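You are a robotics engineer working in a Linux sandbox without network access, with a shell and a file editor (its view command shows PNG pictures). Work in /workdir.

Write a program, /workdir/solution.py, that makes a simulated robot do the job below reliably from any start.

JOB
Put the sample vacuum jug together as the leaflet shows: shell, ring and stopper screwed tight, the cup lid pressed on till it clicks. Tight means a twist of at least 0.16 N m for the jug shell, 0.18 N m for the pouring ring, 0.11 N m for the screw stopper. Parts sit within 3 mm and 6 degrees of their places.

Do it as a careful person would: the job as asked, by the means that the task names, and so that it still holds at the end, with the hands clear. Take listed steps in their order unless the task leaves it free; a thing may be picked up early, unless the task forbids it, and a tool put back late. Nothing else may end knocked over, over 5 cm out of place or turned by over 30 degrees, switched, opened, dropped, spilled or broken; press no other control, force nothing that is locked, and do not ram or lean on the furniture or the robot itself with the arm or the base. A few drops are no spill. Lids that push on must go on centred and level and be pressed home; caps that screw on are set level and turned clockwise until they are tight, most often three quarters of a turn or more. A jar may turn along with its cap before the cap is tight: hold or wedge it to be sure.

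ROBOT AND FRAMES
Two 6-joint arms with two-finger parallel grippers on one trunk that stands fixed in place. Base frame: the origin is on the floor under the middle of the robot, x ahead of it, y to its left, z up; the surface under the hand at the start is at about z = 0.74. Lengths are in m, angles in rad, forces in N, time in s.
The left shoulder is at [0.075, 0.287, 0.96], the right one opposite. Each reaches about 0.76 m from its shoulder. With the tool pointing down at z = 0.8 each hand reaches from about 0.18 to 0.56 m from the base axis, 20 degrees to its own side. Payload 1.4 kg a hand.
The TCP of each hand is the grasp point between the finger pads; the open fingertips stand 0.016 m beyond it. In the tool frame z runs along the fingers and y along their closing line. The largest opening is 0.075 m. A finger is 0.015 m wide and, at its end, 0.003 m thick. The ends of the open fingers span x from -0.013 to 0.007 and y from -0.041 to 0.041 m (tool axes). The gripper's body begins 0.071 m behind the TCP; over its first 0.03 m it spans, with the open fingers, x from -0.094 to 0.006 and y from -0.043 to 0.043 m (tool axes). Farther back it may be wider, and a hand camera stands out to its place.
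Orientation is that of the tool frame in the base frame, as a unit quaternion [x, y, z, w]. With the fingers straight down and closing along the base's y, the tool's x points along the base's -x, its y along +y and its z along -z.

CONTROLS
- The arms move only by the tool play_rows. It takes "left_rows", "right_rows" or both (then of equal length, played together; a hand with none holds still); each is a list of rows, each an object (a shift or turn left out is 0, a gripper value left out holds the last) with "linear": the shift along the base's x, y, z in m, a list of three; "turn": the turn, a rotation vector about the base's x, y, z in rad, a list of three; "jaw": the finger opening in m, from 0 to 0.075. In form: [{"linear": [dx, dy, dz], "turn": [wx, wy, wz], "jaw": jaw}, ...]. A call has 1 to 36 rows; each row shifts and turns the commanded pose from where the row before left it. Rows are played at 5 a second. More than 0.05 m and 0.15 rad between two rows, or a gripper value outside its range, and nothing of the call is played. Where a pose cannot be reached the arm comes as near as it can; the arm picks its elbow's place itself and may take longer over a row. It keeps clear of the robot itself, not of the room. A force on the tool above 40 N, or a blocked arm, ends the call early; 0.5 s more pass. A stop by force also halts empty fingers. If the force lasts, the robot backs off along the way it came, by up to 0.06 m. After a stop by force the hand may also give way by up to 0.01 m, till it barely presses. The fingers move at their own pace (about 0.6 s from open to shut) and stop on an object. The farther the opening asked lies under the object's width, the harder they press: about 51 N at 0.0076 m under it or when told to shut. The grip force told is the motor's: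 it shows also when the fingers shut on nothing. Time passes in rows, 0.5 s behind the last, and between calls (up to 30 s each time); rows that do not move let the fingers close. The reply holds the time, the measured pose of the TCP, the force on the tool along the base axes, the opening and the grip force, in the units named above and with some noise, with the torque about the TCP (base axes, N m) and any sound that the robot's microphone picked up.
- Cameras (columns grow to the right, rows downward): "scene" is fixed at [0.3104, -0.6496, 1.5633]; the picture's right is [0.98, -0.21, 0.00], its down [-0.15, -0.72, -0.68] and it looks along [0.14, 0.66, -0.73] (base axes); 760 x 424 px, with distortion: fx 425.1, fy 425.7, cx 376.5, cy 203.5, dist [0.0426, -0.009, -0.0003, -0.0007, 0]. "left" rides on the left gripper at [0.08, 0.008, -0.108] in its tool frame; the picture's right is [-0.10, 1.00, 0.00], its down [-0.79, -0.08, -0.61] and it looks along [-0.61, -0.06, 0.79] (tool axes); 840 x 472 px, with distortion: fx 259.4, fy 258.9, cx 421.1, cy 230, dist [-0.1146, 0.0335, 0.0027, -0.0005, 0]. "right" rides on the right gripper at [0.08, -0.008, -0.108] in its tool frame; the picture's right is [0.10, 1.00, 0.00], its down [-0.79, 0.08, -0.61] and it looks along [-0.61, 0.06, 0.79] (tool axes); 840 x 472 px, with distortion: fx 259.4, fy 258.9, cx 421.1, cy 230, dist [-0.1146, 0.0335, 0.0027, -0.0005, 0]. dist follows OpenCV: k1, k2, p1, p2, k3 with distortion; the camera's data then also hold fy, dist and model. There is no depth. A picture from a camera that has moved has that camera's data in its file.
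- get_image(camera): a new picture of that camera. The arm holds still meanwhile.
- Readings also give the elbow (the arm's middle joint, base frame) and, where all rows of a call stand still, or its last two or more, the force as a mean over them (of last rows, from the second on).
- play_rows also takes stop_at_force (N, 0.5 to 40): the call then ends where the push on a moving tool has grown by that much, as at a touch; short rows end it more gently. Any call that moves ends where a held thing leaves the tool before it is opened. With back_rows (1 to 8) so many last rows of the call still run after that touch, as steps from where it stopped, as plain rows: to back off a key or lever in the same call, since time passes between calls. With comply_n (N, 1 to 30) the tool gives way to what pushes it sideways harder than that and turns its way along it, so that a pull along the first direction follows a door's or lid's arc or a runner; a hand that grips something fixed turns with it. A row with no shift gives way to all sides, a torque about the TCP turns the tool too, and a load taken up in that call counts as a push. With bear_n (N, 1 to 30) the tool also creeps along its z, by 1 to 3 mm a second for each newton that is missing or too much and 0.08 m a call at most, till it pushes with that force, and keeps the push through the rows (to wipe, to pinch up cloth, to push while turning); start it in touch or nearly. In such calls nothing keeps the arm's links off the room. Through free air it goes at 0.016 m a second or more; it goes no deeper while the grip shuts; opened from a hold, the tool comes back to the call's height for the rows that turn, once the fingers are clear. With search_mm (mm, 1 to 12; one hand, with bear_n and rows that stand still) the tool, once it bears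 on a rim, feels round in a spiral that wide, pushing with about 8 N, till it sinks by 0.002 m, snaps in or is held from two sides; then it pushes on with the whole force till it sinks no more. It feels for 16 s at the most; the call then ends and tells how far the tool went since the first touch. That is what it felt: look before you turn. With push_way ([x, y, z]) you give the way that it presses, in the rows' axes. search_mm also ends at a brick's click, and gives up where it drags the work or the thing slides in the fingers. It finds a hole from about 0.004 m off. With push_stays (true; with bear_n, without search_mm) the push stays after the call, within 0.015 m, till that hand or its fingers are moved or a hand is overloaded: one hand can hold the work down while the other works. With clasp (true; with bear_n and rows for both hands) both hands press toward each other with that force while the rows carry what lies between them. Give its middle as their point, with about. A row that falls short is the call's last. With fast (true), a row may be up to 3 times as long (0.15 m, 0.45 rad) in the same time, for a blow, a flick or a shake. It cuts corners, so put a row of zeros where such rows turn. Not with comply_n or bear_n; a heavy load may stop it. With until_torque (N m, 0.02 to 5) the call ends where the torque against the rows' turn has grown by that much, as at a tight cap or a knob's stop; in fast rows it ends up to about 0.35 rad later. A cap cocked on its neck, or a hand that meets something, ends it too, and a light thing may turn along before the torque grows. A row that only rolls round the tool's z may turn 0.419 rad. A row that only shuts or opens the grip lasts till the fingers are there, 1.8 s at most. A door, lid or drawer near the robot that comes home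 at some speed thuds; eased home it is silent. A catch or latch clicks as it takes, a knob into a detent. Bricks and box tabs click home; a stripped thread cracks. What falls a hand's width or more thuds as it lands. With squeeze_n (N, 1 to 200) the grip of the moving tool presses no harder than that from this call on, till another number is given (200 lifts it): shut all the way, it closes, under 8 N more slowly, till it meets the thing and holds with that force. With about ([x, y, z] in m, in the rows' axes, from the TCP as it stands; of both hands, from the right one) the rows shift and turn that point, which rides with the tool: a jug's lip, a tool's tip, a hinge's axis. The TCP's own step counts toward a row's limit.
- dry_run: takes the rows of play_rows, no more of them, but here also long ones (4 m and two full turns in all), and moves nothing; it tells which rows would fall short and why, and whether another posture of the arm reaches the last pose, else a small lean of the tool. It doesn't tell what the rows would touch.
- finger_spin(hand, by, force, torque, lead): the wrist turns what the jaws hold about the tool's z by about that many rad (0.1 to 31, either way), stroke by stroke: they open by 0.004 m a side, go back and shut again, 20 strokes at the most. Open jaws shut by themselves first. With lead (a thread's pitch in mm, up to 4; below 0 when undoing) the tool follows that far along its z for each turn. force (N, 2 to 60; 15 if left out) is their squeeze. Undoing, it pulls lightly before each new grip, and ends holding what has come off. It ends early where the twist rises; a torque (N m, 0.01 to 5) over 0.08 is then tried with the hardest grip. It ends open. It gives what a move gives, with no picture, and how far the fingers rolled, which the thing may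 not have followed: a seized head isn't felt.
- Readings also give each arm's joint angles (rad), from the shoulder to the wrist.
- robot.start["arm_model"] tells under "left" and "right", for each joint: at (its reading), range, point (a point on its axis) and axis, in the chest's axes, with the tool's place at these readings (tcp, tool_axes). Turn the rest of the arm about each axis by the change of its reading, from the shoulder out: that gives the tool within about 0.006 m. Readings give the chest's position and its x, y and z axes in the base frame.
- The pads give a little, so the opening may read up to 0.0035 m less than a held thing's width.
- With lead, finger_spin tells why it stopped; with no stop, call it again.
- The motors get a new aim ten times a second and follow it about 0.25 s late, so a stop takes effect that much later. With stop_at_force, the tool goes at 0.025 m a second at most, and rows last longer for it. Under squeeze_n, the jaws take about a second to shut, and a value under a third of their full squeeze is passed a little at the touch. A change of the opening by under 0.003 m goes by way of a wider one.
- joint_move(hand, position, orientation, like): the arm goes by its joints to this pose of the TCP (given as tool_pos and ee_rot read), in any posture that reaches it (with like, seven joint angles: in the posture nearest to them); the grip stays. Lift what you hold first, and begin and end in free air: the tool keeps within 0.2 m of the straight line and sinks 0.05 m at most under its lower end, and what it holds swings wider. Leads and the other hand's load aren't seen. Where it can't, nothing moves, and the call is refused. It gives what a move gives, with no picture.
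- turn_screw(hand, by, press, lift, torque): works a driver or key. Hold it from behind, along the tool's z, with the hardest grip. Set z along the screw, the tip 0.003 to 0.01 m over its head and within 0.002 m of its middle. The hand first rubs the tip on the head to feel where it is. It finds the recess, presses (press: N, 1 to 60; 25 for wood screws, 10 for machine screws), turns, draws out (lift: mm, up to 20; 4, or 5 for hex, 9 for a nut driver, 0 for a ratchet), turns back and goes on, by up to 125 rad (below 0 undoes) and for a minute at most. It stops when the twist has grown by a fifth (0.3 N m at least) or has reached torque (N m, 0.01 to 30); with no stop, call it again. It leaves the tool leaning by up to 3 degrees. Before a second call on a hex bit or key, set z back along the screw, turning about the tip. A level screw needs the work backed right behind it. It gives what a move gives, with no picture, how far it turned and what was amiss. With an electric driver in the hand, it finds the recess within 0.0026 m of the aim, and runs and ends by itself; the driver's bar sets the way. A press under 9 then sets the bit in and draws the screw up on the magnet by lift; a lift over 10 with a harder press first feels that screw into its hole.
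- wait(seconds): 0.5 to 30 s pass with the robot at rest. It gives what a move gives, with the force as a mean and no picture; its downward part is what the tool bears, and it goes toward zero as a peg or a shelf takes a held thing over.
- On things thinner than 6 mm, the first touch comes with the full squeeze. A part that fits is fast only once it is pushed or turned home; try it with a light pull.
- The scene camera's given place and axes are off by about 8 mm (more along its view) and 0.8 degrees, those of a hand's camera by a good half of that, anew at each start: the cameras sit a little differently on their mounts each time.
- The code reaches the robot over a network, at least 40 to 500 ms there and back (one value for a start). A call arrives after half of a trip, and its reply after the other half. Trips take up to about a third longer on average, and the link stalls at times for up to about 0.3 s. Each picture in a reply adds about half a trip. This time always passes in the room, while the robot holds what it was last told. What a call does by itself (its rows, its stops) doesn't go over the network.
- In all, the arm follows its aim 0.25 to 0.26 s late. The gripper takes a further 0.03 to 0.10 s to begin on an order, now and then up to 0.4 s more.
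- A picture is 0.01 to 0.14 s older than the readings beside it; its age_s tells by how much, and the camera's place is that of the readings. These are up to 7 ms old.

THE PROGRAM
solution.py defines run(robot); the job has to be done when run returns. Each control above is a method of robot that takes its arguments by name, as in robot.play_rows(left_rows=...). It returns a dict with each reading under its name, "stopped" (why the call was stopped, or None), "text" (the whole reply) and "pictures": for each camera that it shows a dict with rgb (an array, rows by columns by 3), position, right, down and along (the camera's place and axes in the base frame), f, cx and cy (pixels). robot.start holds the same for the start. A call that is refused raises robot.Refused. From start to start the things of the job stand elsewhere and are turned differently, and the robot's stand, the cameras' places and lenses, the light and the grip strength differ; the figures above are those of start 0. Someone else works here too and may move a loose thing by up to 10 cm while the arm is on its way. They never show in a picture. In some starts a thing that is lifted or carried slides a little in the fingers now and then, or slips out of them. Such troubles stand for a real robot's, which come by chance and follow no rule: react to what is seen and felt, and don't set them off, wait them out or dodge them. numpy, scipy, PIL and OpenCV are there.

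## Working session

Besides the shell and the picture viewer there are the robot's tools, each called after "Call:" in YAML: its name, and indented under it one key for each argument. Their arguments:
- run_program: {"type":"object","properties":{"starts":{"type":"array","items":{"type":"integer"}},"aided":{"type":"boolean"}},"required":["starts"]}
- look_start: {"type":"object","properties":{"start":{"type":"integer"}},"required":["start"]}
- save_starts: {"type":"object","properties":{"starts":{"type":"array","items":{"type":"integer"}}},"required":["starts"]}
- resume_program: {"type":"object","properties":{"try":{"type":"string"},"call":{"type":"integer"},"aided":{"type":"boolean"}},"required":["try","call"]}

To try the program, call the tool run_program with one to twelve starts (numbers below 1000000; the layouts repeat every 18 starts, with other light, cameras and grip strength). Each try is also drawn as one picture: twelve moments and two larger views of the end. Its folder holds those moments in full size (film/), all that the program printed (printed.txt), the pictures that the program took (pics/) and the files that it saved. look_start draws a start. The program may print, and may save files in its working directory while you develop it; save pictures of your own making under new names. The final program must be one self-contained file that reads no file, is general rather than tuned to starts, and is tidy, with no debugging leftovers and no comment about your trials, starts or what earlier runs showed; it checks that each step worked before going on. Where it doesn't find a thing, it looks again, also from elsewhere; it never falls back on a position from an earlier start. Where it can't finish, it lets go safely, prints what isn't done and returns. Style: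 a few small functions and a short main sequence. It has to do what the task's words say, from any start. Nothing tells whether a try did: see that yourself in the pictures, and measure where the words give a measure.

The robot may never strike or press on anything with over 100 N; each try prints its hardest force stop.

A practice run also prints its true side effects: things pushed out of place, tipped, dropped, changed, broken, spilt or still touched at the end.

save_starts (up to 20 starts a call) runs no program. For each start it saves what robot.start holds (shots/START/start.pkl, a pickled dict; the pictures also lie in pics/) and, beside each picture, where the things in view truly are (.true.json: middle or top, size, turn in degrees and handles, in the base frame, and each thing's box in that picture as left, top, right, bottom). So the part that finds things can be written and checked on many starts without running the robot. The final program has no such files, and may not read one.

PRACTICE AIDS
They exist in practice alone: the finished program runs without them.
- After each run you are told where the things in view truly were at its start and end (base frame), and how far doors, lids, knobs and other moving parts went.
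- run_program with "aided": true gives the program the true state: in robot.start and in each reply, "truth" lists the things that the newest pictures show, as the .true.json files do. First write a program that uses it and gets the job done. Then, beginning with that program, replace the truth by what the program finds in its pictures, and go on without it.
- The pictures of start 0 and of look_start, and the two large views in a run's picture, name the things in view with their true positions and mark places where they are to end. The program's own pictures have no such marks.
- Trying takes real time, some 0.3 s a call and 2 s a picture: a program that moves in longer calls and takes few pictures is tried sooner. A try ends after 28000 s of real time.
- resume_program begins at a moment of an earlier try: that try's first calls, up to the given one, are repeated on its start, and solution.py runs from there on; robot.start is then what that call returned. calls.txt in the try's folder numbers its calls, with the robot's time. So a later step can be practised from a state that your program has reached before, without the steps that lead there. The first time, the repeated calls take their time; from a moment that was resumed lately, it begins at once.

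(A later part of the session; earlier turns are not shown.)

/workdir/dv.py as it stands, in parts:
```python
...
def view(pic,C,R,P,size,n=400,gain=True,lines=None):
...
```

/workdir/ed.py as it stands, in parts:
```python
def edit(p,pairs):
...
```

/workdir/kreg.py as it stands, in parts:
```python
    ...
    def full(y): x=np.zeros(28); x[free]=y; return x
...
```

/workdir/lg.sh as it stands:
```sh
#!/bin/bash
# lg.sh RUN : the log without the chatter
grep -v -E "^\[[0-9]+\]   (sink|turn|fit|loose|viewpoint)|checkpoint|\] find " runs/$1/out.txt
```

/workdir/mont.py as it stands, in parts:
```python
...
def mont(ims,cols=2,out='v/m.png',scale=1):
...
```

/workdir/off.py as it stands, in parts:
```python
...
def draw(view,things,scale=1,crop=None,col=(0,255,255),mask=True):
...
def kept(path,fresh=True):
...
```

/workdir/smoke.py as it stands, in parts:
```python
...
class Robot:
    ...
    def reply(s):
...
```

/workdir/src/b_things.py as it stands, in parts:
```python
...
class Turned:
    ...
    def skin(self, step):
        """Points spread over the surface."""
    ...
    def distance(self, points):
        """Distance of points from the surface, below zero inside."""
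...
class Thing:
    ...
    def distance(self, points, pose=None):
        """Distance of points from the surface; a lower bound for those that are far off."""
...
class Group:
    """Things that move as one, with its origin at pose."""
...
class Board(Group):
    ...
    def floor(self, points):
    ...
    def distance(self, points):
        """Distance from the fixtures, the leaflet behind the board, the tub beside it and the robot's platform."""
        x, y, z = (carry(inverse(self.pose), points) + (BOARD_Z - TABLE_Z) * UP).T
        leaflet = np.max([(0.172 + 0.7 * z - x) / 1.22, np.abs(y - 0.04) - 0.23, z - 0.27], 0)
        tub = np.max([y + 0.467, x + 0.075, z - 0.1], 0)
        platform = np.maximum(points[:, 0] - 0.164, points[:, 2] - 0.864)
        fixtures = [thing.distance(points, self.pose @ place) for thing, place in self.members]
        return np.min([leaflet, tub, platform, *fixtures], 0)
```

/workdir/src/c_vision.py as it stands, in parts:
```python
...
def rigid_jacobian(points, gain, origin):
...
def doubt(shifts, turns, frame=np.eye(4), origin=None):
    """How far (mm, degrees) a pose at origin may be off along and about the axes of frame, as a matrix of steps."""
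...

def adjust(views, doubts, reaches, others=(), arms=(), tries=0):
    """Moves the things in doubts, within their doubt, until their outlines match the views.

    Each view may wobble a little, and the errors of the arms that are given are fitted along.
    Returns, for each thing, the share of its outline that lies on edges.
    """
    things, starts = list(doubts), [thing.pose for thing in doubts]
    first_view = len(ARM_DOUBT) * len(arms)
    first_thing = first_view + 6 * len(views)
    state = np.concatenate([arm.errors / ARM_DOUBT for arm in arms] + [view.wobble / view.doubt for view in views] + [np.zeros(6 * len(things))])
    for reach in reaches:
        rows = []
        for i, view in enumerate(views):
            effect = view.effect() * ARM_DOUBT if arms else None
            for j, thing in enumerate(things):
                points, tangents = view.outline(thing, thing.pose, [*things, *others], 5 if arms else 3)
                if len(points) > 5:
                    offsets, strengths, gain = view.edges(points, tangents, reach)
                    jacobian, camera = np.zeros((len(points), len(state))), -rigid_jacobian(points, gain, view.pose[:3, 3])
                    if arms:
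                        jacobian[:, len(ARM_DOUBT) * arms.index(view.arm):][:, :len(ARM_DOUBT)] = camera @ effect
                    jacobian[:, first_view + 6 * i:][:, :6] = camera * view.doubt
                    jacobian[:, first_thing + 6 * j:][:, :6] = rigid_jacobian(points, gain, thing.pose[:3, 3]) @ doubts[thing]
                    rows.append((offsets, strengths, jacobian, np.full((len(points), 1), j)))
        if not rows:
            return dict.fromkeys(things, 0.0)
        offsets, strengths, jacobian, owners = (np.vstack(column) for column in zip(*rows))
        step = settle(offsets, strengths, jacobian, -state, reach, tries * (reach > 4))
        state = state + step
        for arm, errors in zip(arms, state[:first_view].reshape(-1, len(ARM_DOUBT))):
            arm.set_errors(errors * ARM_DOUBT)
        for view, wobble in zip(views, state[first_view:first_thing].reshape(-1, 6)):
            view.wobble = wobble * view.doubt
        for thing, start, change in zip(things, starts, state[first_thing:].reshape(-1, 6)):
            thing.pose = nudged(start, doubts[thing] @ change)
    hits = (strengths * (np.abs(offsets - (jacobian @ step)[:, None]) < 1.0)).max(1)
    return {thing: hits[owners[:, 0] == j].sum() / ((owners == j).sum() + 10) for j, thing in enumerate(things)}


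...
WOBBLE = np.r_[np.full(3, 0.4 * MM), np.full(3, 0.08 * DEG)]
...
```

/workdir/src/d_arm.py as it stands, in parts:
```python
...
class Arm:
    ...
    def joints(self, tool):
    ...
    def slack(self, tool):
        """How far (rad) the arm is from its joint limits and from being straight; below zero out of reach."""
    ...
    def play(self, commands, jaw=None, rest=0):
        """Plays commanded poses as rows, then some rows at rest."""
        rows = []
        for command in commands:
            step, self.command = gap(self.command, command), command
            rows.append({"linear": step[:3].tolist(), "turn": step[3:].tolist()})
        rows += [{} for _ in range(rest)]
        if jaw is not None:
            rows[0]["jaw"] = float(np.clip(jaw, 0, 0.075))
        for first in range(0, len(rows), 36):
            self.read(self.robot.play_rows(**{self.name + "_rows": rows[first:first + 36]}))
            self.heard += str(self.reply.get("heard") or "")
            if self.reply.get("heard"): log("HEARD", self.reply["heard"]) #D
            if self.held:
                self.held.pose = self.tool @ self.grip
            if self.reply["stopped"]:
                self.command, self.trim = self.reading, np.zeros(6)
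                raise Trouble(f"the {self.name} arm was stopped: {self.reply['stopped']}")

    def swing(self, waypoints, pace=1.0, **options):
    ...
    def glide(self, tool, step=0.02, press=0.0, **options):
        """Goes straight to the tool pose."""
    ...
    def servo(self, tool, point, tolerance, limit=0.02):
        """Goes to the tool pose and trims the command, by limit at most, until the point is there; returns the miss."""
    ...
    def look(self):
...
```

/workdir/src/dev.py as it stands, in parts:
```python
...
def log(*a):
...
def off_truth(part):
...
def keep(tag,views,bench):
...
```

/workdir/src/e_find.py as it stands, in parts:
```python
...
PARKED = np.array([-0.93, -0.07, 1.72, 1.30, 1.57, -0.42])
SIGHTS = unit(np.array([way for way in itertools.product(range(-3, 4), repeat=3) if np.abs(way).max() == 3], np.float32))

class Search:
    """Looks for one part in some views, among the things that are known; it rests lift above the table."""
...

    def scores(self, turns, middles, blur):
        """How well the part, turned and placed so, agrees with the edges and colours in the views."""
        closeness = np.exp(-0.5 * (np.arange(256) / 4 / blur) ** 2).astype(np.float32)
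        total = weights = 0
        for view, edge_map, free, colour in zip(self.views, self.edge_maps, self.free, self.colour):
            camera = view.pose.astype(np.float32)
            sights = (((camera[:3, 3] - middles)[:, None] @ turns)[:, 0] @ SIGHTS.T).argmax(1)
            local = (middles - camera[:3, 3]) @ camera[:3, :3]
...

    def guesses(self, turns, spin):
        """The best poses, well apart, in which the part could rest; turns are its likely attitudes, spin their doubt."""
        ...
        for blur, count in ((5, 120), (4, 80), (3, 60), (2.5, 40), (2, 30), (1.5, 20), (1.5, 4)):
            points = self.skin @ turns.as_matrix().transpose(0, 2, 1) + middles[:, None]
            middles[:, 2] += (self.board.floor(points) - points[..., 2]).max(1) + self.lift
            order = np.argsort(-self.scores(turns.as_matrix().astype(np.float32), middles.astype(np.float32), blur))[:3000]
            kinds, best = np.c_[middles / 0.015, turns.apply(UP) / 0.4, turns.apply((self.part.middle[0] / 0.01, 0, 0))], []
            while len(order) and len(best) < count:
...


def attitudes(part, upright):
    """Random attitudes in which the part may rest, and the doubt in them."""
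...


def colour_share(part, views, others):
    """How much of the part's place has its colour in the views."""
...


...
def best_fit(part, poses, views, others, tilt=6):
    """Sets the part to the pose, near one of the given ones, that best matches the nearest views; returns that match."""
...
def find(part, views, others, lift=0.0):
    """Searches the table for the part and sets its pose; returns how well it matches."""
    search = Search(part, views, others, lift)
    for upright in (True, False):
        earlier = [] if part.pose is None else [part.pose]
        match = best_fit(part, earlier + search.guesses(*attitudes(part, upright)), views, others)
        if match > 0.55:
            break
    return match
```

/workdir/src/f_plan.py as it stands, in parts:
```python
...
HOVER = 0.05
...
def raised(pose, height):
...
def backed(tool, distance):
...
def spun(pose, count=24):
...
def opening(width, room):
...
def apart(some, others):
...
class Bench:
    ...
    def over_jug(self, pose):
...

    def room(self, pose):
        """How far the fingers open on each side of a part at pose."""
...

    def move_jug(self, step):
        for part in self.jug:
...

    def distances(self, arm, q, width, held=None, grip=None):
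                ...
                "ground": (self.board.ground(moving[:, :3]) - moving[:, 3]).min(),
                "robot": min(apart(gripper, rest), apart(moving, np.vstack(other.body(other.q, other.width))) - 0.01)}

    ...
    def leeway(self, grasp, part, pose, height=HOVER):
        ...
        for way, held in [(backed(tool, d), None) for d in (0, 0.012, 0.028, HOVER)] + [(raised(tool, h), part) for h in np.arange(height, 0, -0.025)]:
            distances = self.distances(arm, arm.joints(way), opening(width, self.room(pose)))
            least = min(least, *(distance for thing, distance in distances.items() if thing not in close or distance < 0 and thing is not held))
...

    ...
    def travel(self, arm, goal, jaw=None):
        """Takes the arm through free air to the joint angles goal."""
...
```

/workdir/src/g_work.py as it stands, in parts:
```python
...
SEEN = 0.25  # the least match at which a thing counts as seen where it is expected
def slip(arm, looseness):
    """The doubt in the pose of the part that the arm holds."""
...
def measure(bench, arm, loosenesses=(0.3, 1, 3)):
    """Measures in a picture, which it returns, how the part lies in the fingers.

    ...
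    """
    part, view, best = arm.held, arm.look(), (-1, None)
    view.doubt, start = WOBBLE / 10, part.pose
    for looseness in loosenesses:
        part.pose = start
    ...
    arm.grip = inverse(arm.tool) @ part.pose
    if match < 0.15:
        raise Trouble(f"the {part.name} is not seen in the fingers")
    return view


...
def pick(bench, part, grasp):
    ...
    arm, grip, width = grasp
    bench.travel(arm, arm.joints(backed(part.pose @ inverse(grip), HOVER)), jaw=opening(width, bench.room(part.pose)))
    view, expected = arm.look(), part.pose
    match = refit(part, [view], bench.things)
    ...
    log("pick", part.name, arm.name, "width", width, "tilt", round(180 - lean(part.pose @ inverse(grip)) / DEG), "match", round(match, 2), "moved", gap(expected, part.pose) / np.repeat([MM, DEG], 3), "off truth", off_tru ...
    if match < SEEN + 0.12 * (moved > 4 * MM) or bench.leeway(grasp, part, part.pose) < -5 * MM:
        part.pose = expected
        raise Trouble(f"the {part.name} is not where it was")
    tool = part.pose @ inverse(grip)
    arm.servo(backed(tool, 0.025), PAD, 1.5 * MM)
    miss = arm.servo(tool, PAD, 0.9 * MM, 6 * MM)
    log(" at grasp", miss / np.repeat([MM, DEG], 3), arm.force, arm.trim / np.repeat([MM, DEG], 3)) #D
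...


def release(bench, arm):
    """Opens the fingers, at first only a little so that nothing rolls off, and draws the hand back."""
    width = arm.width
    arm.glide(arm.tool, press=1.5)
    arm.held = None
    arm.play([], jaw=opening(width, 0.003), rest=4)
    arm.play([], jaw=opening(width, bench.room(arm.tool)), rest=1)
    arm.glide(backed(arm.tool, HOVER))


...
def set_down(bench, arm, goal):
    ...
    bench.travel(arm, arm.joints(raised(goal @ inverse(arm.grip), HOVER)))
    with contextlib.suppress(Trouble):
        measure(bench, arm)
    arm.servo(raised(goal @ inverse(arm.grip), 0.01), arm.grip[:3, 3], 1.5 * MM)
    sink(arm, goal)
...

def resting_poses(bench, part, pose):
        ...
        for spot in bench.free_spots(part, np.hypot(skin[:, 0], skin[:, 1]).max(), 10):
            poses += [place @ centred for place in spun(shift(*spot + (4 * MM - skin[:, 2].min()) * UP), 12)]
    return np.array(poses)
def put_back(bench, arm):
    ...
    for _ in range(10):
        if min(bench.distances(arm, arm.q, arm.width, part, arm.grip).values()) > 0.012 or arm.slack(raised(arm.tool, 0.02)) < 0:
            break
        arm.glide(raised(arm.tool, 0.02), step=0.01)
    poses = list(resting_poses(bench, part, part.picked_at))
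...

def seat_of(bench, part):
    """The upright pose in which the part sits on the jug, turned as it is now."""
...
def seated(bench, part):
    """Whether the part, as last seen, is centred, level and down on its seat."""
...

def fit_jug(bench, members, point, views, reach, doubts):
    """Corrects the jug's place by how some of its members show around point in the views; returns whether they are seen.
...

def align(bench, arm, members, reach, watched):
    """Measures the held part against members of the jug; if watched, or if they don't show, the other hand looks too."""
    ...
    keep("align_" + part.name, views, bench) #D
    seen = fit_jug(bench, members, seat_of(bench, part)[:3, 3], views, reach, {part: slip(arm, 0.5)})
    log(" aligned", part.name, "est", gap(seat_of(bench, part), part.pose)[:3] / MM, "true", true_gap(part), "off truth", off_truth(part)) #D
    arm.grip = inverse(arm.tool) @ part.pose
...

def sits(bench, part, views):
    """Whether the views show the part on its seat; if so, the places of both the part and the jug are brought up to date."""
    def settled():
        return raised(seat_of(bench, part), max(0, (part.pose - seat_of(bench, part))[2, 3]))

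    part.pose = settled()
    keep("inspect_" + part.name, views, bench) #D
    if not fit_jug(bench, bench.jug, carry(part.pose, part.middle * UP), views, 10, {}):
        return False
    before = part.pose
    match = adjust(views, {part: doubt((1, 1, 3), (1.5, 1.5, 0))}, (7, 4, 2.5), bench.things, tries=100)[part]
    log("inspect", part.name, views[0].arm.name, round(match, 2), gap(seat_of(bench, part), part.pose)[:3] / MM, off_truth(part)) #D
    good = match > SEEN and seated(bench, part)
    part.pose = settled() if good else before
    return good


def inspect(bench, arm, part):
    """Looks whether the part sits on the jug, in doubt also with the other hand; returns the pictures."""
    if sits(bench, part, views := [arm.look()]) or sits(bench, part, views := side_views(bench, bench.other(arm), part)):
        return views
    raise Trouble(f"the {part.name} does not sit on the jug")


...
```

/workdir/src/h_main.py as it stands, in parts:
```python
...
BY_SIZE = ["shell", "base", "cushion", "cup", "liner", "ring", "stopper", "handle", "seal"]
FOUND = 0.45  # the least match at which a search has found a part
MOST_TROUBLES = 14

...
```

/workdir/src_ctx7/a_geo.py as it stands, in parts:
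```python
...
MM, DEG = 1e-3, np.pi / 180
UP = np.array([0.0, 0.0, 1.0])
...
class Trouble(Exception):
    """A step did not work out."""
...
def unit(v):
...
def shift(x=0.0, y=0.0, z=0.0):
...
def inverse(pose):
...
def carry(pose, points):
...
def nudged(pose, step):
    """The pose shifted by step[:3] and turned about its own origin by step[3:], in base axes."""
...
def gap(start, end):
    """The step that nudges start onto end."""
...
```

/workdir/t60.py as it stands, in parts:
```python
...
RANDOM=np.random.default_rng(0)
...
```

View /workdir/start0/pics/000_scene.png

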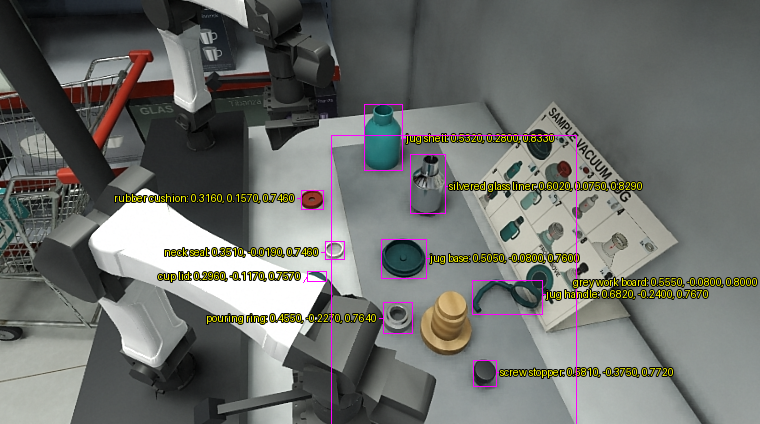

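```bash
cd /workdir; ./lg.sh 017_start70 | grep -E "^\[(8|9|1[0-9]|2[0-9])[0-9]\]" | cut -c1-190 | head -50
```

```text
[99]  rests cushion 0 0.41954789800124903
[104]  jug cushion 1 [0.54] [ 0.71  -0.57   0.551]
[104] inspect cushion left 0.59 [-0.085 -0.372 -1.001] [-0.532 -0.5    0.779] lean 1.2/0 age 0
[105] plan liner 2000 0 inf
[105] plan liner 6000 0 inf
[105] plan liner 30000 0 inf
[105] plan liner 2000 6 16.8
[105] plan liner 6000 1 16.8
[105] plan liner 30000 19 16.29
[107] pick liner left width 0.0345 tilt 18 match 0.31 moved [ 0.635  1.241 -0.871  0.006 -0.216  0.127] off truth [-0.819  0.58  -0.632] lean 90.7/91 age 0
[112]  at grasp [ 0.511  0.594  0.122 -0.11  -0.325 -0.127] [0.1 0.9 0.2] [-1.032 -1.899 -1.729  0.206  0.245 -0.128]
[113]  closed 0.0354 [-0.9  0.7  3.2]
[115]  measure liner 0.05 [-0.171  0.111  0.562 -0.    -0.226  0.055] off truth [-5.283 -1.756 -0.263] lean 91.3/91 age 0
[115] TROUBLE the liner is not seen in the fingers
[127]  measure liner 0.42 [ 9.647  7.541 -6.992  0.819  2.122  2.993] off truth [ 1.266  2.657 -4.101] lean 87.9/90 age 0
[140] set down liner 0.57 [-0.944  0.589 -0.684] lean 90.4/91 age 0
[173] jug base 0.61 [-0.34  -0.763 -0.448] [-2.158 -0.496  1.534] lean 0.5/0 age 1
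[173] plan liner 2000 4 10.39
[173] plan liner 6000 5 10.39
[173] plan liner 30000 11 10.39
[173] plan liner 2000 42 9.73
[173] plan liner 6000 78 9.67
[173] plan liner 30000 174 9.36
[175] pick liner left width 0.0345 tilt 6 match 0.58 moved [0.976 1.172 0.503 0.173 0.296 0.262] off truth [-0.923  0.285  0.245] lean 90.1/91 age 0
[181]  at grasp [ 0.461  0.407 -0.433 -0.089  0.25   0.281] [ 0.  -0.7  1.7] [-4.444 -0.061 14.361  0.927  0.212 -0.215]
[182]  closed 0.0354 [-0.1 -0.2  1.9]
[184]  measure liner 0.52 [ 0.119  1.785 -1.024  0.33   0.638  0.276] off truth [-0.907  2.078  1.434] lean 88.0/89 age 0
[186]  measure liner 0.43 [ 0.146  0.284  0.122 -0.098  0.007 -0.042] off truth [-3.099  0.074  0.893] lean 90.3/92 age 0
[200] set down liner 0.51 [-3.025  0.969 -0.283] lean 90.3/91 age 0
[201] plan liner 2000 1 1.08
[203] pick liner left width 0.0345 tilt 51 match 0.54 moved [ 4.236  1.251 -5.056 -1.213 -0.013 -1.422] off truth [-0.773  2.282 -3.647] lean 89.1/91 age 0
[210]  at grasp [ 0.969 -0.099 -0.507 -0.047  0.02   0.129] [0.3 0.  0.6] [-4.298  0.161 14.446  0.975 -0.014 -0.679]
[211]  closed 0.0348 [ 0.3 -0.5 -0.3]
[213]  measure liner 0.56 [ 0.48  -1.556  4.332  1.059  0.026 -0.429] off truth [-0.403  0.599  0.097] lean 88.7/89 age 0
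[220]  measure liner 0.54 [-3.311  1.507 -0.601  0.297  1.104  0.047] off truth [-1.741 -1.918  1.713] lean 2.7/3 age 0
[220]  jug cushion 3 [0.44 0.47] [-0.662 -1.75  -0.08 ]
[220]  aligned liner est [-2.419 13.191 16.683] true [ 0. 10.] (mid est [ 0.764 11.021]) ages 0,0 off truth [-1.981 -1.5    1.744] lean 2.6/3 age 0
[243]  measure liner 0.55 [ 0.804 -0.485  0.772 -0.099 -0.223 -0.012] off truth [-1.095 -1.603  1.386] lean 0.4/0 age 0
[243]  jug base 3 [0.46 0.5 ] [ 5.19  -4.947  0.433]
[243]  aligned liner est [-4.557  4.252 17.903] true [-5.  4.] (mid est [-4.618  4.025]) ages 0,0 off truth [-1.173 -1.443  1.49 ] lean 0.1/0 age 0
[252]  rests liner 0 4.559372708778597
[262]  measure liner 0.55 [ 0.107  0.283 -1.175  0.087 -0.08   0.004] off truth [-0.526 -1.377  0.987] lean 0.2/1 age 0
[262]  jug base 3 [0.44 0.48] [ 1.717 -1.651 -0.608]
[262]  aligned liner est [-1.63   2.118 16.909] true [-2.  1.] (mid est [-1.735  1.806]) ages 0,0 off truth [-0.573 -1.313  0.887] lean 0.2/1 age 0
[284]  rests liner 1 -0.4162271781356086
[289]  jug liner 1 [0.54] [ 2.83  -2.864 -0.549]
[289] inspect liner left 0.54 [ 0.629 -1.322  0.342] [-0.853 -0.102  0.762] lean 1.1/0 age 0
[290] plan seal 2000 5 0.54
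[292] pick seal right width 0.045 tilt 6 match 0.69 moved [ 1.223  0.96  -1.609  0.345 -0.444 -0.   ] off truth [ 0.403  0.654 -1.709] lean 0.6/0 age 0
[299]  at grasp [-0.674  0.169  0.458 -0.105  0.439  0.109] [ 1.6 -0.4  1. ] [-3.738  2.115 -3.047  0.     0.     0.   ]
```

```bash
cd /workdir; ./lg.sh 017_start66 | grep -E "liner|TROUBLE" | cut -c1-190 | head -50
```

```text
[163] plan liner 2000 4 5.07
[163] plan liner 6000 1 4.34
[163] plan liner 30000 1 4.28
[163] plan liner 2000 2 4.28
[163] plan liner 6000 4 4.28
[163] plan liner 30000 35 4.28
[165] pick liner left width 0.0345 tilt 60 match 0.36 moved [10.791  1.17  -2.217  1.842  0.181  2.786] off truth [4.619 0.739 0.365] lean 88.4/91 age 0
[165] TROUBLE the liner is not where it was
[227] plan liner 2000 1 4.86
[227] plan liner 6000 1 4.86
[227] plan liner 30000 2 4.34
[227] plan liner 2000 6 4.34
[227] plan liner 6000 6 4.34
[227] plan liner 30000 35 4.34
[229] pick liner left width 0.0345 tilt 60 match 0.37 moved [ 6.483 -0.336 -0.551  0.802  0.06   0.675] off truth [ 3.658 -0.408  0.437] lean 89.2/91 age 0
[229] TROUBLE the liner is not where it was
[291] plan liner 2000 2 5.21
[291] plan liner 6000 1 4.79
[291] plan liner 30000 2 4.33
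[291] plan liner 2000 1 4.33
[291] plan liner 6000 5 4.33
[291] plan liner 30000 33 4.33
[293] pick liner left width 0.0345 tilt 56 match 0.39 moved [ 6.442  2.322 -1.927  2.207  0.197  2.244] off truth [1.335 1.281 0.833] lean 88.0/91 age 0
[300]  measure liner 0.4 [ 0.788 -3.051  1.585 -1.144 -0.171 -0.628] off truth [ 2.033 -1.192  1.805] lean 88.6/90 age 0
[308]  measure liner 0.53 [-2.269  5.701  0.489  3.545  1.125 -0.455] off truth [-1.348 -0.96  -0.039] lean 6.4/6 age 0
[308]  aligned liner est [-10.365  20.82   30.243] true [-4. 12.] (mid est [-4.95  13.238]) ages 0,0 off truth [-1.377 -0.797 -0.117] lean 6.6/6 age 0
[320]  measure liner 0.51 [ 0.093 -0.191 -0.351 -0.146 -0.066 -0.001] off truth [-0.575 -2.358  0.355] lean 0.2/1 age 0
[320]  aligned liner est [-0.133 -1.52  16.539] true [0. 0.] (mid est [-0.01  -0.754]) ages 0,0 off truth [-0.658 -2.218  0.315] lean 0.6/1 age 0
[335]  rests liner 0 0.37356985682290844
[340]  jug liner 1 [0.56] [ 2.289 -1.286 -0.922]
[340] inspect liner left 0.55 [ 0.205 -0.307  0.311] [-1.061  0.18  -0.833] lean 0.2/0 age 0
[352]  jug liner 1 [0.53 0.76] [-0.388  0.993 -0.646]
[355]  jug liner 1 [0.53 0.76] [0.222 0.407 0.5  ]
[401] TROUBLE the left arm was stopped: stopped in row 5 (left hand): the held thing left the tool; the commanded pose is now the measured one
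[437] jug liner 0.61 [-0.208 -5.258  1.42 ] [-2.156 -1.068  0.453] lean 2.0/0 age 0
[448] TROUBLE the left arm was stopped: stopped in row 5 (left hand): the held thing left the tool; the commanded pose is now the measured one
[484] jug liner 0.63 [ 0.27   2.102 -1.462] [-2.138  0.682 -1.009] lean 0.3/0 age 0
[640] TROUBLE the shell does not sit on the jug
```

```bash
cd /workdir; cat > t69.py <<'E'
from off import *
ims=[]
for p in sys.argv[1:]:
    views,things,truth=kept(glob.glob('runs/'+p+'*')[0])
    for v in views[-3:]: ims.append(draw(v,things))
mont(ims,2)
E
cat mont.py; python3 t69.py 017_start70/keep/115_measure 017_start70/keep/107_hover 017_start66/keep/165_hover 017_start66/keep/229_hover
```

```text
import sys,cv2,numpy as np
def mont(ims,cols=2,out='v/m.png',scale=1):
    h=max(i.shape[0] for i in ims); w=max(i.shape[1] for i in ims)
    ims=[cv2.copyMakeBorder(i,0,h-i.shape[0],0,w-i.shape[1],0) for i in ims]
    while len(ims)%cols: ims.append(np.zeros_like(ims[0]))
    m=np.vstack([np.hstack(ims[i:i+cols]) for i in range(0,len(ims),cols)])
    if scale!=1: m=cv2.resize(m,None,fx=scale,fy=scale,interpolation=cv2.INTER_CUBIC if scale>1 else cv2.INTER_AREA)
    cv2.imwrite('/workdir/'+out,m)
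if __name__=='__main__':
    ims=[]
    for f in sys.argv[3:]:
        im=cv2.imread(f); cv2.putText(im,f.split('/')[-1][:-4],(5,20),0,0.7,(0,255,255),2); ims.append(im)
    mont(ims,int(sys.argv[1]),scale=float(sys.argv[2]))
```

View /workdir/v/m.png

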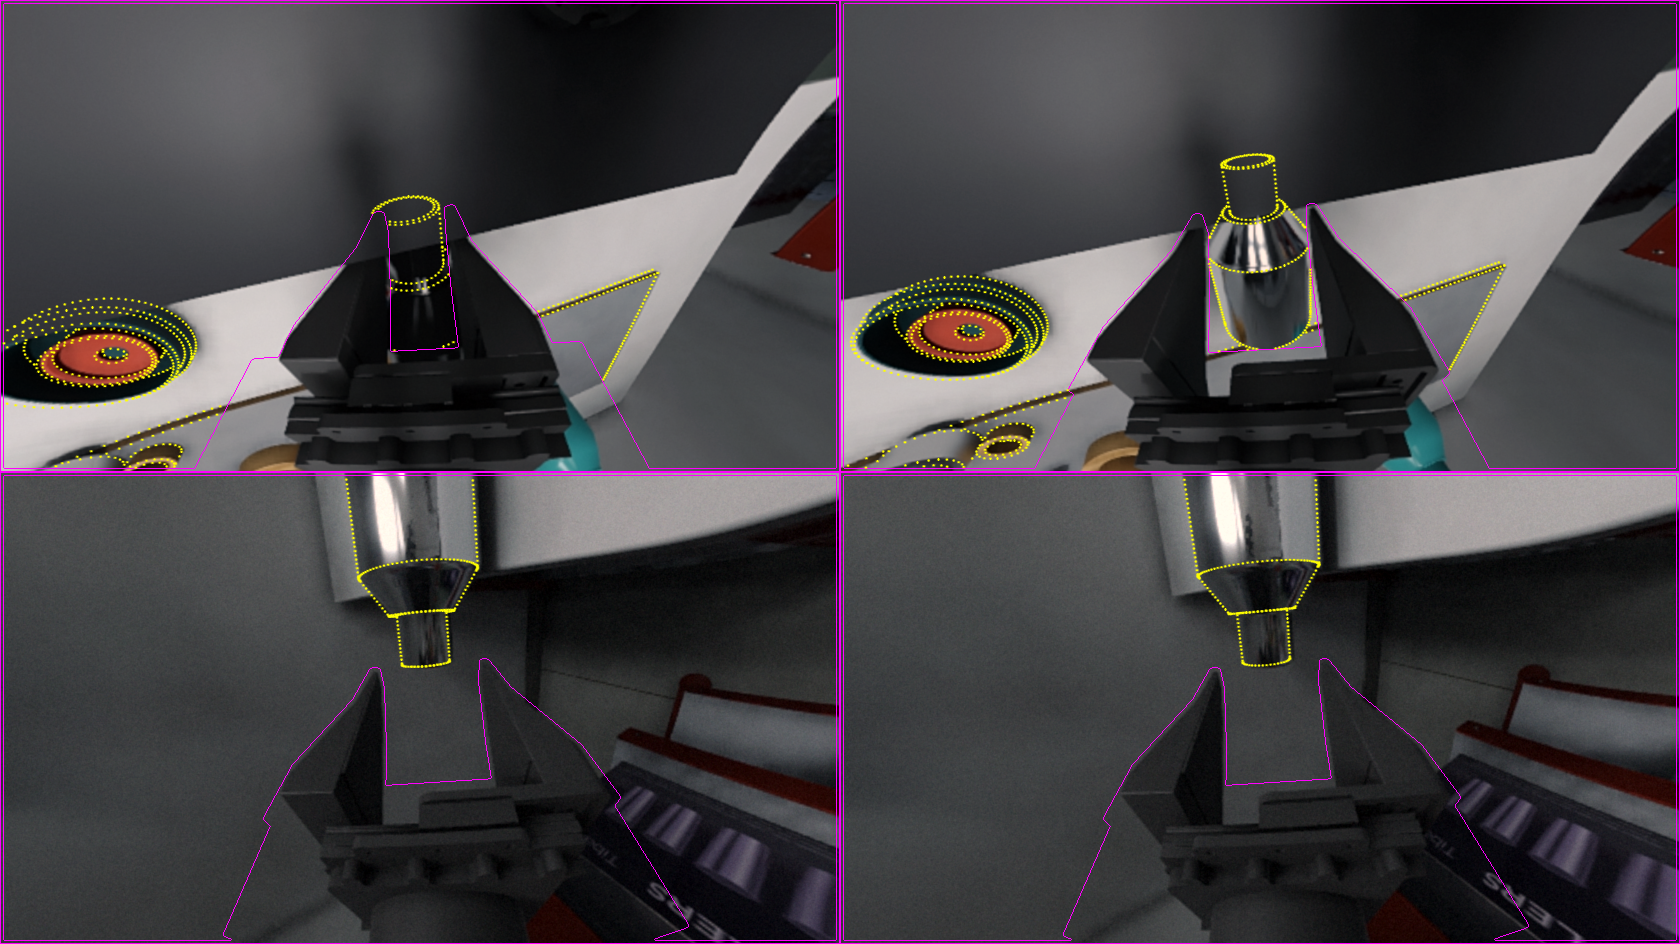

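```bash
cd /workdir; python3 - <<'E'
import glob,re,collections,numpy as np
d=collections.defaultdict(list)
for f in sorted(glob.glob('runs/01[4-7]*/out.txt')):
    for l in open(f):
        m=re.match(r'\[(\d+)\] pick (\w+) \w+ width \S+ tilt (\d+) match (\S+) moved \[(.*?)\] off truth \[(.*?)\].*age (\d+)',l)
        if m: d[m[2]].append((float(m[4]),np.linalg.norm(np.array(m[5].split(),float)[:3]),np.linalg.norm(np.array(m[6].split(),float)),f[5:16],m[1],m[7]))
for k,v in d.items():
    v.sort(); print(k,len(v),'med',np.median([x[0] for x in v]).round(2),' | '.join(f'{x[0]} mv{x[1]:.0f} err{x[2]:.0f} a{x[5]}' for x in v if x[0]<0.42 or x[2]>6)[:600])
E
```

```text
base 30 med 0.54 
cushion 25 med 0.6 
liner 31 med 0.49 0.26 mv2 err3 a0 | 0.31 mv2 err1 a0 | 0.36 mv11 err5 a0 | 0.37 mv7 err4 a0 | 0.39 mv2 err4 a0 | 0.39 mv4 err2 a0 | 0.39 mv7 err2 a0 | 0.4 mv4 err1 a0
seal 23 med 0.66 0.0 mv0 err1 a0 | 0.0 mv0 err1 a0 | 0.0 mv0 err1 a0 | 0.0 mv0 err1 a0 | 0.0 mv0 err1 a0 | 0.02 mv8 err56 a0
shell 87 med 0.55 0.05 mv2 err64 a0 | 0.1 mv5 err75 a0
handle 18 med 0.6 0.0 mv0 err1 a0 | 0.02 mv8 err25 a0 | 0.24 mv2 err2 a0
ring 11 med 0.43 0.36 mv2 err2 a0 | 0.36 mv3 err1 a0 | 0.37 mv2 err2 a0 | 0.37 mv2 err1 a0 | 0.39 mv2 err3 a0
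stopper 11 med 0.53 0.0 mv0 err0 a0 | 0.0 mv0 err2 a0
cup 9 med 0.65 0.0 mv7 err63 a0
```

```bash
cd /workdir; grep -B4 "held thing left" runs/01[4-7]*/out.txt | grep -E "pick|closed|TROUBLE" | cut -c6-175 | sed 's/out.txt//; s/moved.*//; s/the commanded.*//' ; ./lg.sh 017_start66 | grep -E "^\[(3[89]|4[0-9]|5[0-9]|6[0-4])[0-9]\]" | cut -c1-170 | head -42
```

```text
016_start36/-[439]  closed 0.0507 [-0.3 -0.6 -0.1]
016_start36/:[442] TROUBLE the left arm was stopped: stopped in row 8 (left hand): the held thing left the tool; 
016_start48/-[840] pick ring right width 0.059000000000000004 tilt 9 match 0.37 
016_start48/-[848]  closed 0.0577 [ 1.  -0.3  0.9]
016_start48/:[849] TROUBLE the right arm was stopped: stopped in row 5 (right hand): the held thing left the tool; 
017_start66/-[394] pick shell left width 0.051500000000000004 tilt 26 match 0.53 
017_start66/-[400]  closed 0.0506 [ 1.  -0.4  2.5]
017_start66/:[401] TROUBLE the left arm was stopped: stopped in row 5 (left hand): the held thing left the tool; 
017_start66/-[439] pick shell left width 0.051500000000000004 tilt 30 match 0.51 
017_start66/-[447]  closed 0.0506 [0.6 0.2 1.8]
017_start66/:[448] TROUBLE the left arm was stopped: stopped in row 5 (left hand): the held thing left the tool; 
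[386]  rests seal 0 0.3331685903389392
[391]  jug seal 1 [0.43] [-0.334 -0.228  0.06 ]
[391] inspect seal right 0.55 [-0.334 -0.077  0.684] [-1.242  1.352 -0.734] lean 0.9/0 age 0
[392] plan shell 2000 1 0.29
[394] pick shell left width 0.051500000000000004 tilt 26 match 0.53 moved [ 1.401 -0.606  0.749 -0.057 -0.547 -0.   ] off truth [-2.458 -0.505  0.845] lean 0.5/0 age 0
[399]  at grasp [ 0.112 -0.553  0.762 -0.038  0.155 -0.112] [ 0.4 -0.5  0. ] [-2.502 -1.376 -5.337  0.     0.     0.   ]
[400]  closed 0.0506 [ 1.  -0.4  2.5]
[401] TROUBLE the left arm was stopped: stopped in row 5 (left hand): the held thing left the tool; the commanded pose is now the measured one
[437] jug liner 0.61 [-0.208 -5.258  1.42 ] [-2.156 -1.068  0.453] lean 2.0/0 age 0
[437] plan shell 2000 1 0.32
[439] pick shell left width 0.051500000000000004 tilt 30 match 0.51 moved [ 0.491 -1.125 -0.202 -0.028 -0.472 -0.   ] off truth [-2.614  0.256 -0.107] lean 0.5/0 age 0
[446]  at grasp [-0.944  0.566 -0.205 -0.102 -0.172  0.097] [ 0.7 -0.4  0.1] [-0.001 -0.726 -2.218  0.14   0.187  0.243]
[447]  closed 0.0506 [0.6 0.2 1.8]
[448] TROUBLE the left arm was stopped: stopped in row 5 (left hand): the held thing left the tool; the commanded pose is now the measured one
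[484] jug liner 0.63 [ 0.27   2.102 -1.462] [-2.138  0.682 -1.009] lean 0.3/0 age 0
[484] plan shell 2000 1 0.31
[486] pick shell left width 0.051500000000000004 tilt 27 match 0.5 moved [ 0.976 -0.887  0.644  0.14  -0.626 -0.   ] off truth [-2.267 -1.031  0.737] lean 0.6/0 age 0
[491]  at grasp [ 0.138 -0.541  0.408  0.013 -0.139  0.062] [0.4 0.3 0.6] [ 0.537  1.961 -2.356  0.     0.     0.   ]
[492]  closed 0.0511 [-0.1  0.5 -0.4]
[494]  measure shell 0.55 [ 0.738  2.331 -0.047  0.359 -0.111 -0.005] off truth [-2.687  0.545  0.647] lean 0.5/1 age 0
[501]  measure shell 0.66 [-1.63  -0.228 -0.279 -0.007  0.279 -0.025] off truth [-3.46   2.705  0.553] lean 1.4/2 age 0
[501]  jug seal 3 [0.54 0.67] [-0.054  1.773  1.507]
[501]  aligned shell est [ -2.476  -0.013 185.214] true [ 1. -3.] (mid est [-1.088 -1.935]) ages 0,0 off truth [-3.502  2.542  0.268] lean 1.7/2 age 0
[519]  measure shell 0.56 [ 1.186 -1.14   0.8   -0.363 -0.325  0.001] off truth [-2.208  0.803  0.301] lean 0.7/0 age 0
[519]  jug base 3 [0.35 0.6 ] [ 0.176 -0.311  1.056]
[519]  aligned shell est [ 0.591 -0.647 24.163] true [1. 0.] (mid est [-0.071 -0.287]) ages 0,0 off truth [-2.309  0.879  0.304] lean 0.4/0 age 0
[536]  rests shell 0 5.575572080147584
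[541]  jug shell 1 [0.57] [-1.328  0.803 -0.992]
[541] inspect shell left 0.65 [ 0.369 -0.189  6.278] [-2.938  1.099  0.426] lean 0.4/0 age 0
[543] screw shell left [  64.   52. -172.]
[544]  jug shell 1 [0.52] [ 0.625 -0.725 -0.29 ]
[544] inspect shell left 0.58 [-0.07   0.414  6.873] [-2.144  0.279  0.734] lean 0.3/0 age 0
[548]  jug shell 1 [0.56] [ 0.3   -0.706  0.182]
[548] inspect shell left 0.61 [-0.022  0.372  6.92 ] [-1.903 -0.355  0.964] lean 0.2/0 age 0
[555]  closed 0.0506 [-1.1  0.2  0.5]
[577]  jug shell 1 [0.54] [-3.976 -1.17  -2.334]
[577] inspect shell left 0.55 [-0.242  0.302  6.858] [-2.704 -0.57   0.569] lean 0.2/0 age 0
[584]  closed 0.0511 [ 0.6 -0.1  0.4]
[606]  jug shell 1 [0.53] [-2.775 -2.13  -2.06 ]
[606] inspect shell left 0.54 [-0.214 -0.65   6.406] [-2.501 -1.066  1.056] lean 0.3/0 age 0
[612]  closed 0.0506 [0.9 0.1 0.1]
[628] TIGHT shell 0.246 22 0.011
```

```bash
cd /workdir; cp -r src src_ctx8; python3 - <<'E'
from ed import edit
edit('src/d_arm.py',[
('''            if self.reply["stopped"]:
                self.command, self.trim = self.reading, np.zeros(6)
                raise Trouble(f"the {self.name} arm was stopped: {self.reply['stopped']}")
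''','''            if self.reply["stopped"] or "out of reach" in self.reply["text"]:
                self.command, self.trim = self.reading, np.zeros(6)
                log("STOP", self.reply["text"].split("\\n")[:2], self.q) #D
                raise Trouble(f"the {self.name} arm was stopped: {self.reply['stopped'] or 'a pose is out of reach'}")
''')])
edit('src/b_things.py',[
('''the tub beside it and the robot's platform."""''','''the tub beside it and the robot's platform and mast."""'''),
('''        fixtures = [thing.distance(points, self.pose @ place) for thing, place in self.members]
        return np.min([leaflet, tub, platform, *fixtures], 0)''','''        mast = np.hypot(points[:, 0], points[:, 1]) - 0.025
        fixtures = [thing.distance(points, self.pose @ place) for thing, place in self.members]
        return np.min([leaflet, tub, platform, mast, *fixtures], 0)''')])
edit('src/c_vision.py',[
('''def adjust(views, doubts, reaches, others=(), arms=(), tries=0):''','''def adjust(views, doubts, reaches, others=(), arms=(), tries=0, riders=()):'''),
('''    Each view may wobble a little, and the errors of the arms that are given are fitted along.
''','''    Each view may wobble a little, and the errors of the arms that are given are fitted along.
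    The riders also go along with the first of the things.
'''),
('''                    jacobian[:, first_thing + 6 * j:][:, :6] = rigid_jacobian(points, gain, thing.pose[:3, 3]) @ doubts[thing]
''','''                    for k in (j, 0)[:1 + (thing in riders)]:
                        jacobian[:, first_thing + 6 * k:][:, :6] = rigid_jacobian(points, gain, things[k].pose[:3, 3]) @ doubts[things[k]]
'''),
('''            thing.pose = nudged(start, doubts[thing] @ change)
''','''            thing.pose = nudged(start, doubts[thing] @ change)
        for thing in riders:
            thing.pose = things[0].pose @ inverse(starts[0]) @ thing.pose
''')])
edit('src/e_find.py',[
('''    def scores(self, turns, middles, blur):
        """How well the part, turned and placed so, agrees with the edges and colours in the views."""
''','''    def drop(self, turns, middles):
        """Lowers or raises the middles until the part, turned so, rests on what is below."""
        points = self.skin @ turns.transpose(0, 2, 1) + middles[:, None]
        middles[:, 2] += (self.board.floor(points) - points[..., 2]).max(1) + self.lift
        return turns.astype(np.float32), middles.astype(np.float32)

    def scores(self, turns, middles, blur):
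        """How well the part, turned and placed so, agrees with the edges and colours in the views."""
'''),
('''            points = self.skin @ turns.as_matrix().transpose(0, 2, 1) + middles[:, None]
            middles[:, 2] += (self.board.floor(points) - points[..., 2]).max(1) + self.lift
            order = np.argsort(-self.scores(turns.as_matrix().astype(np.float32), middles.astype(np.float32), blur))[:3000]
''','''            batches = zip(*(np.array_split(rows, 1 + len(rows) // 1000) for rows in (turns.as_matrix(), middles)))
            order = np.argsort(-np.concatenate([self.scores(*self.drop(*batch), blur) for batch in batches]))[:3000]
'''),
(('def attitudes(part, upright):','def colour_share'),'''def attitudes(part, tip):
    """Random attitudes in which the part may rest, a round one tipped over by tip, and the doubt in them."""
    if part.name == "handle":
        return Rotation.random(30000, RANDOM), np.full(3, 0.06)
    yaws = RANDOM.uniform(-np.pi, np.pi, 5000 + int(7000 * np.sin(tip)))
    return Rotation.from_euler("ZY", np.c_[yaws, np.full(len(yaws), tip)]), np.array([0.02, 0.02, 0.06])


'''),
('''    """Searches the table for the part and sets its pose; returns how well it matches."""
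    search = Search(part, views, others, lift)
    for upright in (True, False):
        earlier = [] if part.pose is None else [part.pose]
        match = best_fit(part, earlier + search.guesses(*attitudes(part, upright)), views, others)
        if match > 0.55:
            break
    return match
''','''    """Searches the table for the part, upright, on its side and upside down, and sets its pose; returns how well it matches."""
    search = Search(part, views, others, lift)
    for tip, enough in ((0, FOUND + 0.1), (90 * DEG, FOUND), (180 * DEG, 0)):
        earlier = [] if part.pose is None else [part.pose]
        match = best_fit(part, earlier + search.guesses(*attitudes(part, tip)), views, others)
        if match > enough:
            break
    return match


'''),
('''SIGHTS = unit(''','''FOUND = 0.45  # the least match at which a search has found a part
SIGHTS = unit(''')])
edit('src/h_main.py',[('''FOUND = 0.45  # the least match at which a search has found a part
''','')])
edit('src/f_plan.py',[
(('    def room(self, pose):','    def move_jug'),'''    def room(self, arm, tool, part, width):
        """How far the fingers can open on each side of the part without coming close to anything else."""
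        for room in (0.012, 0.008, 0.006):
            distances = self.distances(arm, arm.joints(tool), opening(width, room))
            if all(distance > 2 * MM for thing, distance in distances.items() if thing not in (part, "ground")):
                return room
        return 0.004

'''),
('''min(apart(gripper, rest), apart(''','''min(apart(gripper, rest) - 0.018, apart('''),
('''opening(width, self.room(pose)))''','''opening(width, 0.006 if self.over_jug(pose) else 0.012))''')])
edit('src/g_work.py',[
('''    part, view, best = arm.held, arm.look(), (-1, None)
    view.doubt, start = WOBBLE / 10, part.pose
''','''    part, view, start = arm.held, arm.look(), arm.held.pose
    view.doubt, best = WOBBLE / 10, (0.03, start)
'''),
('''    if match < 0.15:
        raise Trouble(f"the {part.name} is not seen in the fingers")
    return view
''','''    if arm.width < 0.5 * MM:
        raise Trouble(f"the {part.name} is no longer in the fingers")
    return view
'''),
('''    bench.travel(arm, arm.joints(backed(part.pose @ inverse(grip), HOVER)), jaw=opening(width, bench.room(part.pose)))
''','''    tool = part.pose @ inverse(grip)
    bench.travel(arm, arm.joints(backed(tool, HOVER)), jaw=opening(width, bench.room(arm, tool, part, width)))
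'''),
('''if match < SEEN + 0.12 * (moved > 4 * MM) or''','''if match < SEEN + (0.05 if moved > 4 * MM else -0.05) or'''),
('''    width = arm.width
    arm.glide(arm.tool, press=1.5)
    arm.held = None
    arm.play([], jaw=opening(width, 0.003), rest=4)
    arm.play([], jaw=opening(width, bench.room(arm.tool)), rest=1)
''','''    part, width = arm.held, arm.width
    arm.glide(arm.tool, press=1.5)
    arm.held = None
    arm.play([], jaw=opening(width, 0.0025), rest=4)
    arm.play([], jaw=opening(width, bench.room(arm, arm.tool, part, width)), rest=1)
'''),
('''    with contextlib.suppress(Trouble):
        measure(bench, arm)
    arm.servo(''','''    measure(bench, arm)
    arm.servo('''),
('''        if min(bench.distances(arm, arm.q, arm.width, part, arm.grip).values()) > 0.012 or arm.slack(raised(arm.tool, 0.02)) < 0:
            break
''','''        distances = bench.distances(arm, arm.q, arm.width, part, arm.grip)
        if distances.pop("robot") < 0.012 or min(distances.values()) > 0.012 or arm.slack(raised(arm.tool, 0.02)) < 0:
            break
'''),
(('def fit_jug(','def align('),'''def fit_jug(bench, members, point, views, reach, part, spread):
    """Corrects the jug's place by how some of its members show around point in the views, and the part's pose within spread.

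    Returns how well the members and the part match.
    """
    step = (bench.board.floor(bench.jug[0].pose[:3, 3]) - bench.jug[0].pose[2, 3]) * UP
    group, riders = Group(shift(*point), members), [part] * (part in bench.jug)
    for thing in [group, *riders]:
        thing.pose = shift(*step) @ thing.pose
    others = [thing for thing in bench.things if thing not in members]
    match = adjust(views, {group: doubt((reach / 3, reach / 3, 1.8), (0.3, 0.3, 0)), part: spread}, (reach, 4, 2.5), others, tries=300, riders=riders)
    step, pose = group.pose[:3, 3] - point, part.pose
    log(" jug", [part.name for part in members][-1], len(views), np.round(list(match.values()), 2), step / MM) #D
    if max(match[thing] for thing in [group, *riders]) > SEEN:
        bench.move_jug(step)
    part.pose = pose
    return match[group], match[part]


'''),
('''    seen = fit_jug(bench, members, seat_of(bench, part)[:3, 3], views, reach, {part: slip(arm, 0.5)})
''','''    seen = fit_jug(bench, members, seat_of(bench, part)[:3, 3], views, reach, part, slip(arm, 0.5))[0] > SEEN
'''),
(('def sits(bench, part, views):','def inspect('),'''def sits(bench, part, views):
    """Whether the views show the part on its seat; if so, the places of both the part and the jug are brought up to date."""
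    def height():
        return max(0, (part.pose - seat_of(bench, part))[2, 3])

    keep("inspect_" + part.name, views, bench) #D
    poses, fits, last = [thing.pose for thing in bench.jug], [], height()
    for start in (last, 0)[:1 + (last > 2 * MM)]:
        place(bench.jug, poses)
        part.pose = raised(seat_of(bench, part), start)
        matches = fit_jug(bench, bench.jug[:-1], carry(part.pose, part.middle * UP), views, 10, part, doubt((0.8, 0.8, 2.5), (1.2, 1.2, 0)))
        fits.append((matches[::-1], [thing.pose for thing in bench.jug]))
    (match, _), fitted = max(fits, key=lambda fit: sum(fit[0]))
    place(bench.jug, fitted)
    log("inspect", part.name, views[0].arm.name, round(match, 2), gap(seat_of(bench, part), part.pose)[:3] / MM, off_truth(part)) #D
    if match > SEEN and seated(bench, part):
        part.pose = raised(seat_of(bench, part), height())
        return True
    place(bench.jug, poses)
    return False


'''),
('''def seat_of(bench, part):''','''def place(things, poses):
    for thing, pose in zip(things, poses):
        thing.pose = pose


def seat_of(bench, part):'''),
('''for place in spun(shift(*spot + (4 * MM - skin[:, 2].min()) * UP), 12)]''','''for turned in spun(shift(*spot + (4 * MM - skin[:, 2].min()) * UP), 12)]'''),
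('''poses += [place @ centred for''','''poses += [turned @ centred for'''),
])
E
cat t60.py | head -30; grep -h -A3 "rests shell" runs/01[4-7]*/out.txt >/dev/null; for f in runs/01[4-7]*/out.txt; do grep -E "rests (shell|ring|stopper|cup)|inspect (shell|ring|stopper|cup)" $f | awk '/rests/{r=$0; getline; if ($0 ~ /inspect/) {split(r,a," "); gsub(/[\[\]]/," "); printf "%s %.1f>%.1f; ", a[3], a[5], $8}}'; done | tr ';' '\n' | sort | awk '{a[$1]=a[$1]" "$2} END{for(k in a) print k, a[k]}'
```

```text
# offline: group fit on kept inspect views
from off import *
RANDOM=np.random.default_rng(0)
def sits(things,jug,part,views,h0):
    tgt,height=SEATS[part.name][:2]; others=[t for t in things if t not in jug]
    seat=shift(*named(things,tgt).pose[:3,3])@shift(z=height*MM)
    part.pose=shift(*(seat-part.pose)[:3,3])@aligned(part.pose,UP); part.pose=raised(part.pose,h0)
    st=np.r_[RANDOM.normal(size=2)*2.5*MM,TABLE_Z-jug[0].pose[2,3]]
    for t in jug: t.pose=shift(*st)@t.pose
    origin=shift(*carry(part.pose,part.middle*(0,0,1))); g=Group(origin,[t for t in jug if t is not part] )
    m=adjust(views,{g:doubt((3.5,3.5,1.5),(0.3,0.3,0))},(10,4,2.5),others+[part],tries=200)[g] if MODE==0 else None
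    if MODE==1:
        g=Group(origin,jug); m=adjust(views,{g:doubt((3.5,3.5,1.5),(0.3,0.3,0))},(10,4,2.5),others,tries=200)[g]
    for t in jug: t.pose=shift(*(g.pose-origin)[:3,3])@t.pose
    before=part.pose
    pm=adjust(views,{part:doubt((0.7,0.7,2.5),(1,1,0),origin,part.pose[:3,3])},(6,4,2.5),things,tries=100)[part]
    return m,pm,before,h0+(part.pose-before)[2,3]
MODE=int(sys.argv[1]); NOM={'cushion':0.747,'liner':0.8315,'seal':0.882,'shell':0.834,'handle':0.851,'ring':0.917,'stopper':0.925,'cup':0.939}
res=collections.defaultdict(list)
for run in sys.argv[2:]:
    for f in sorted(glob.glob(f'runs/{run}/keep/*inspect_*.pkl')):
        n=f.split('_')[-1][:-4]
        if n=='handle': continue
        views,things,truth=kept(f); part=named(things,n); jug=[named(things,x) for x in STEPS[:STEPS.index(n)+1]]
        old=carry(part.pose,part.middle)-truth[n]['centre']; th=truth[n]['centre'][2]-NOM[n]
        m,pm,before,h=sits(things,jug,part,views,max(0,th+RANDOM.normal()*1.5*MM))
        res[n].append(np.r_[m,pm,old/MM,(carry(before,part.middle)-truth[n]['centre'])[:2]/MM,(jug[0].pose[2,3]-TABLE_Z)/MM,(carry(part.pose,part.middle)-truth[n]['centre'])[:2]/MM,(h-th)/MM])
np.set_printoptions(precision=2)
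print('cols: m pm | old xyz | jug xyz | part xy | h err')
for n,r in res.items(): r=np.array(r); print(n,len(r),'min',r[:,:2].min(0),'mean',r.mean(0),'\n        max',np.abs(r[:,2:]).max(0),'sd',r[:,2:].std(0))
  
ring  4.6>5.1 5.0>5.3 5.8>6.8 6.2>6.2 6.2>6.2 6.8>6.8 6.9>7.0 7.1>7.1 7.6>7.9
stopper  5.4>7.0 5.5>6.7 5.5>7.2 5.7>7.2 5.7>7.5 5.9>7.4 6.1>7.9 6.5>6.8
shell  1.9>2.9 10.2>12.1 5.5>5.7 5.5>6.1 5.6>5.7 5.6>6.3 6.8>6.5 7.1>6.9 7.3>7.3 7.7>8.0 7.8>7.6 7.4>7.8
cup  0.6>1.1 0.8>0.1 1.2>2.9 1.3>1.7 1.3>2.2 1.5>1.3 1.6>2.2 1.6>4.1
```

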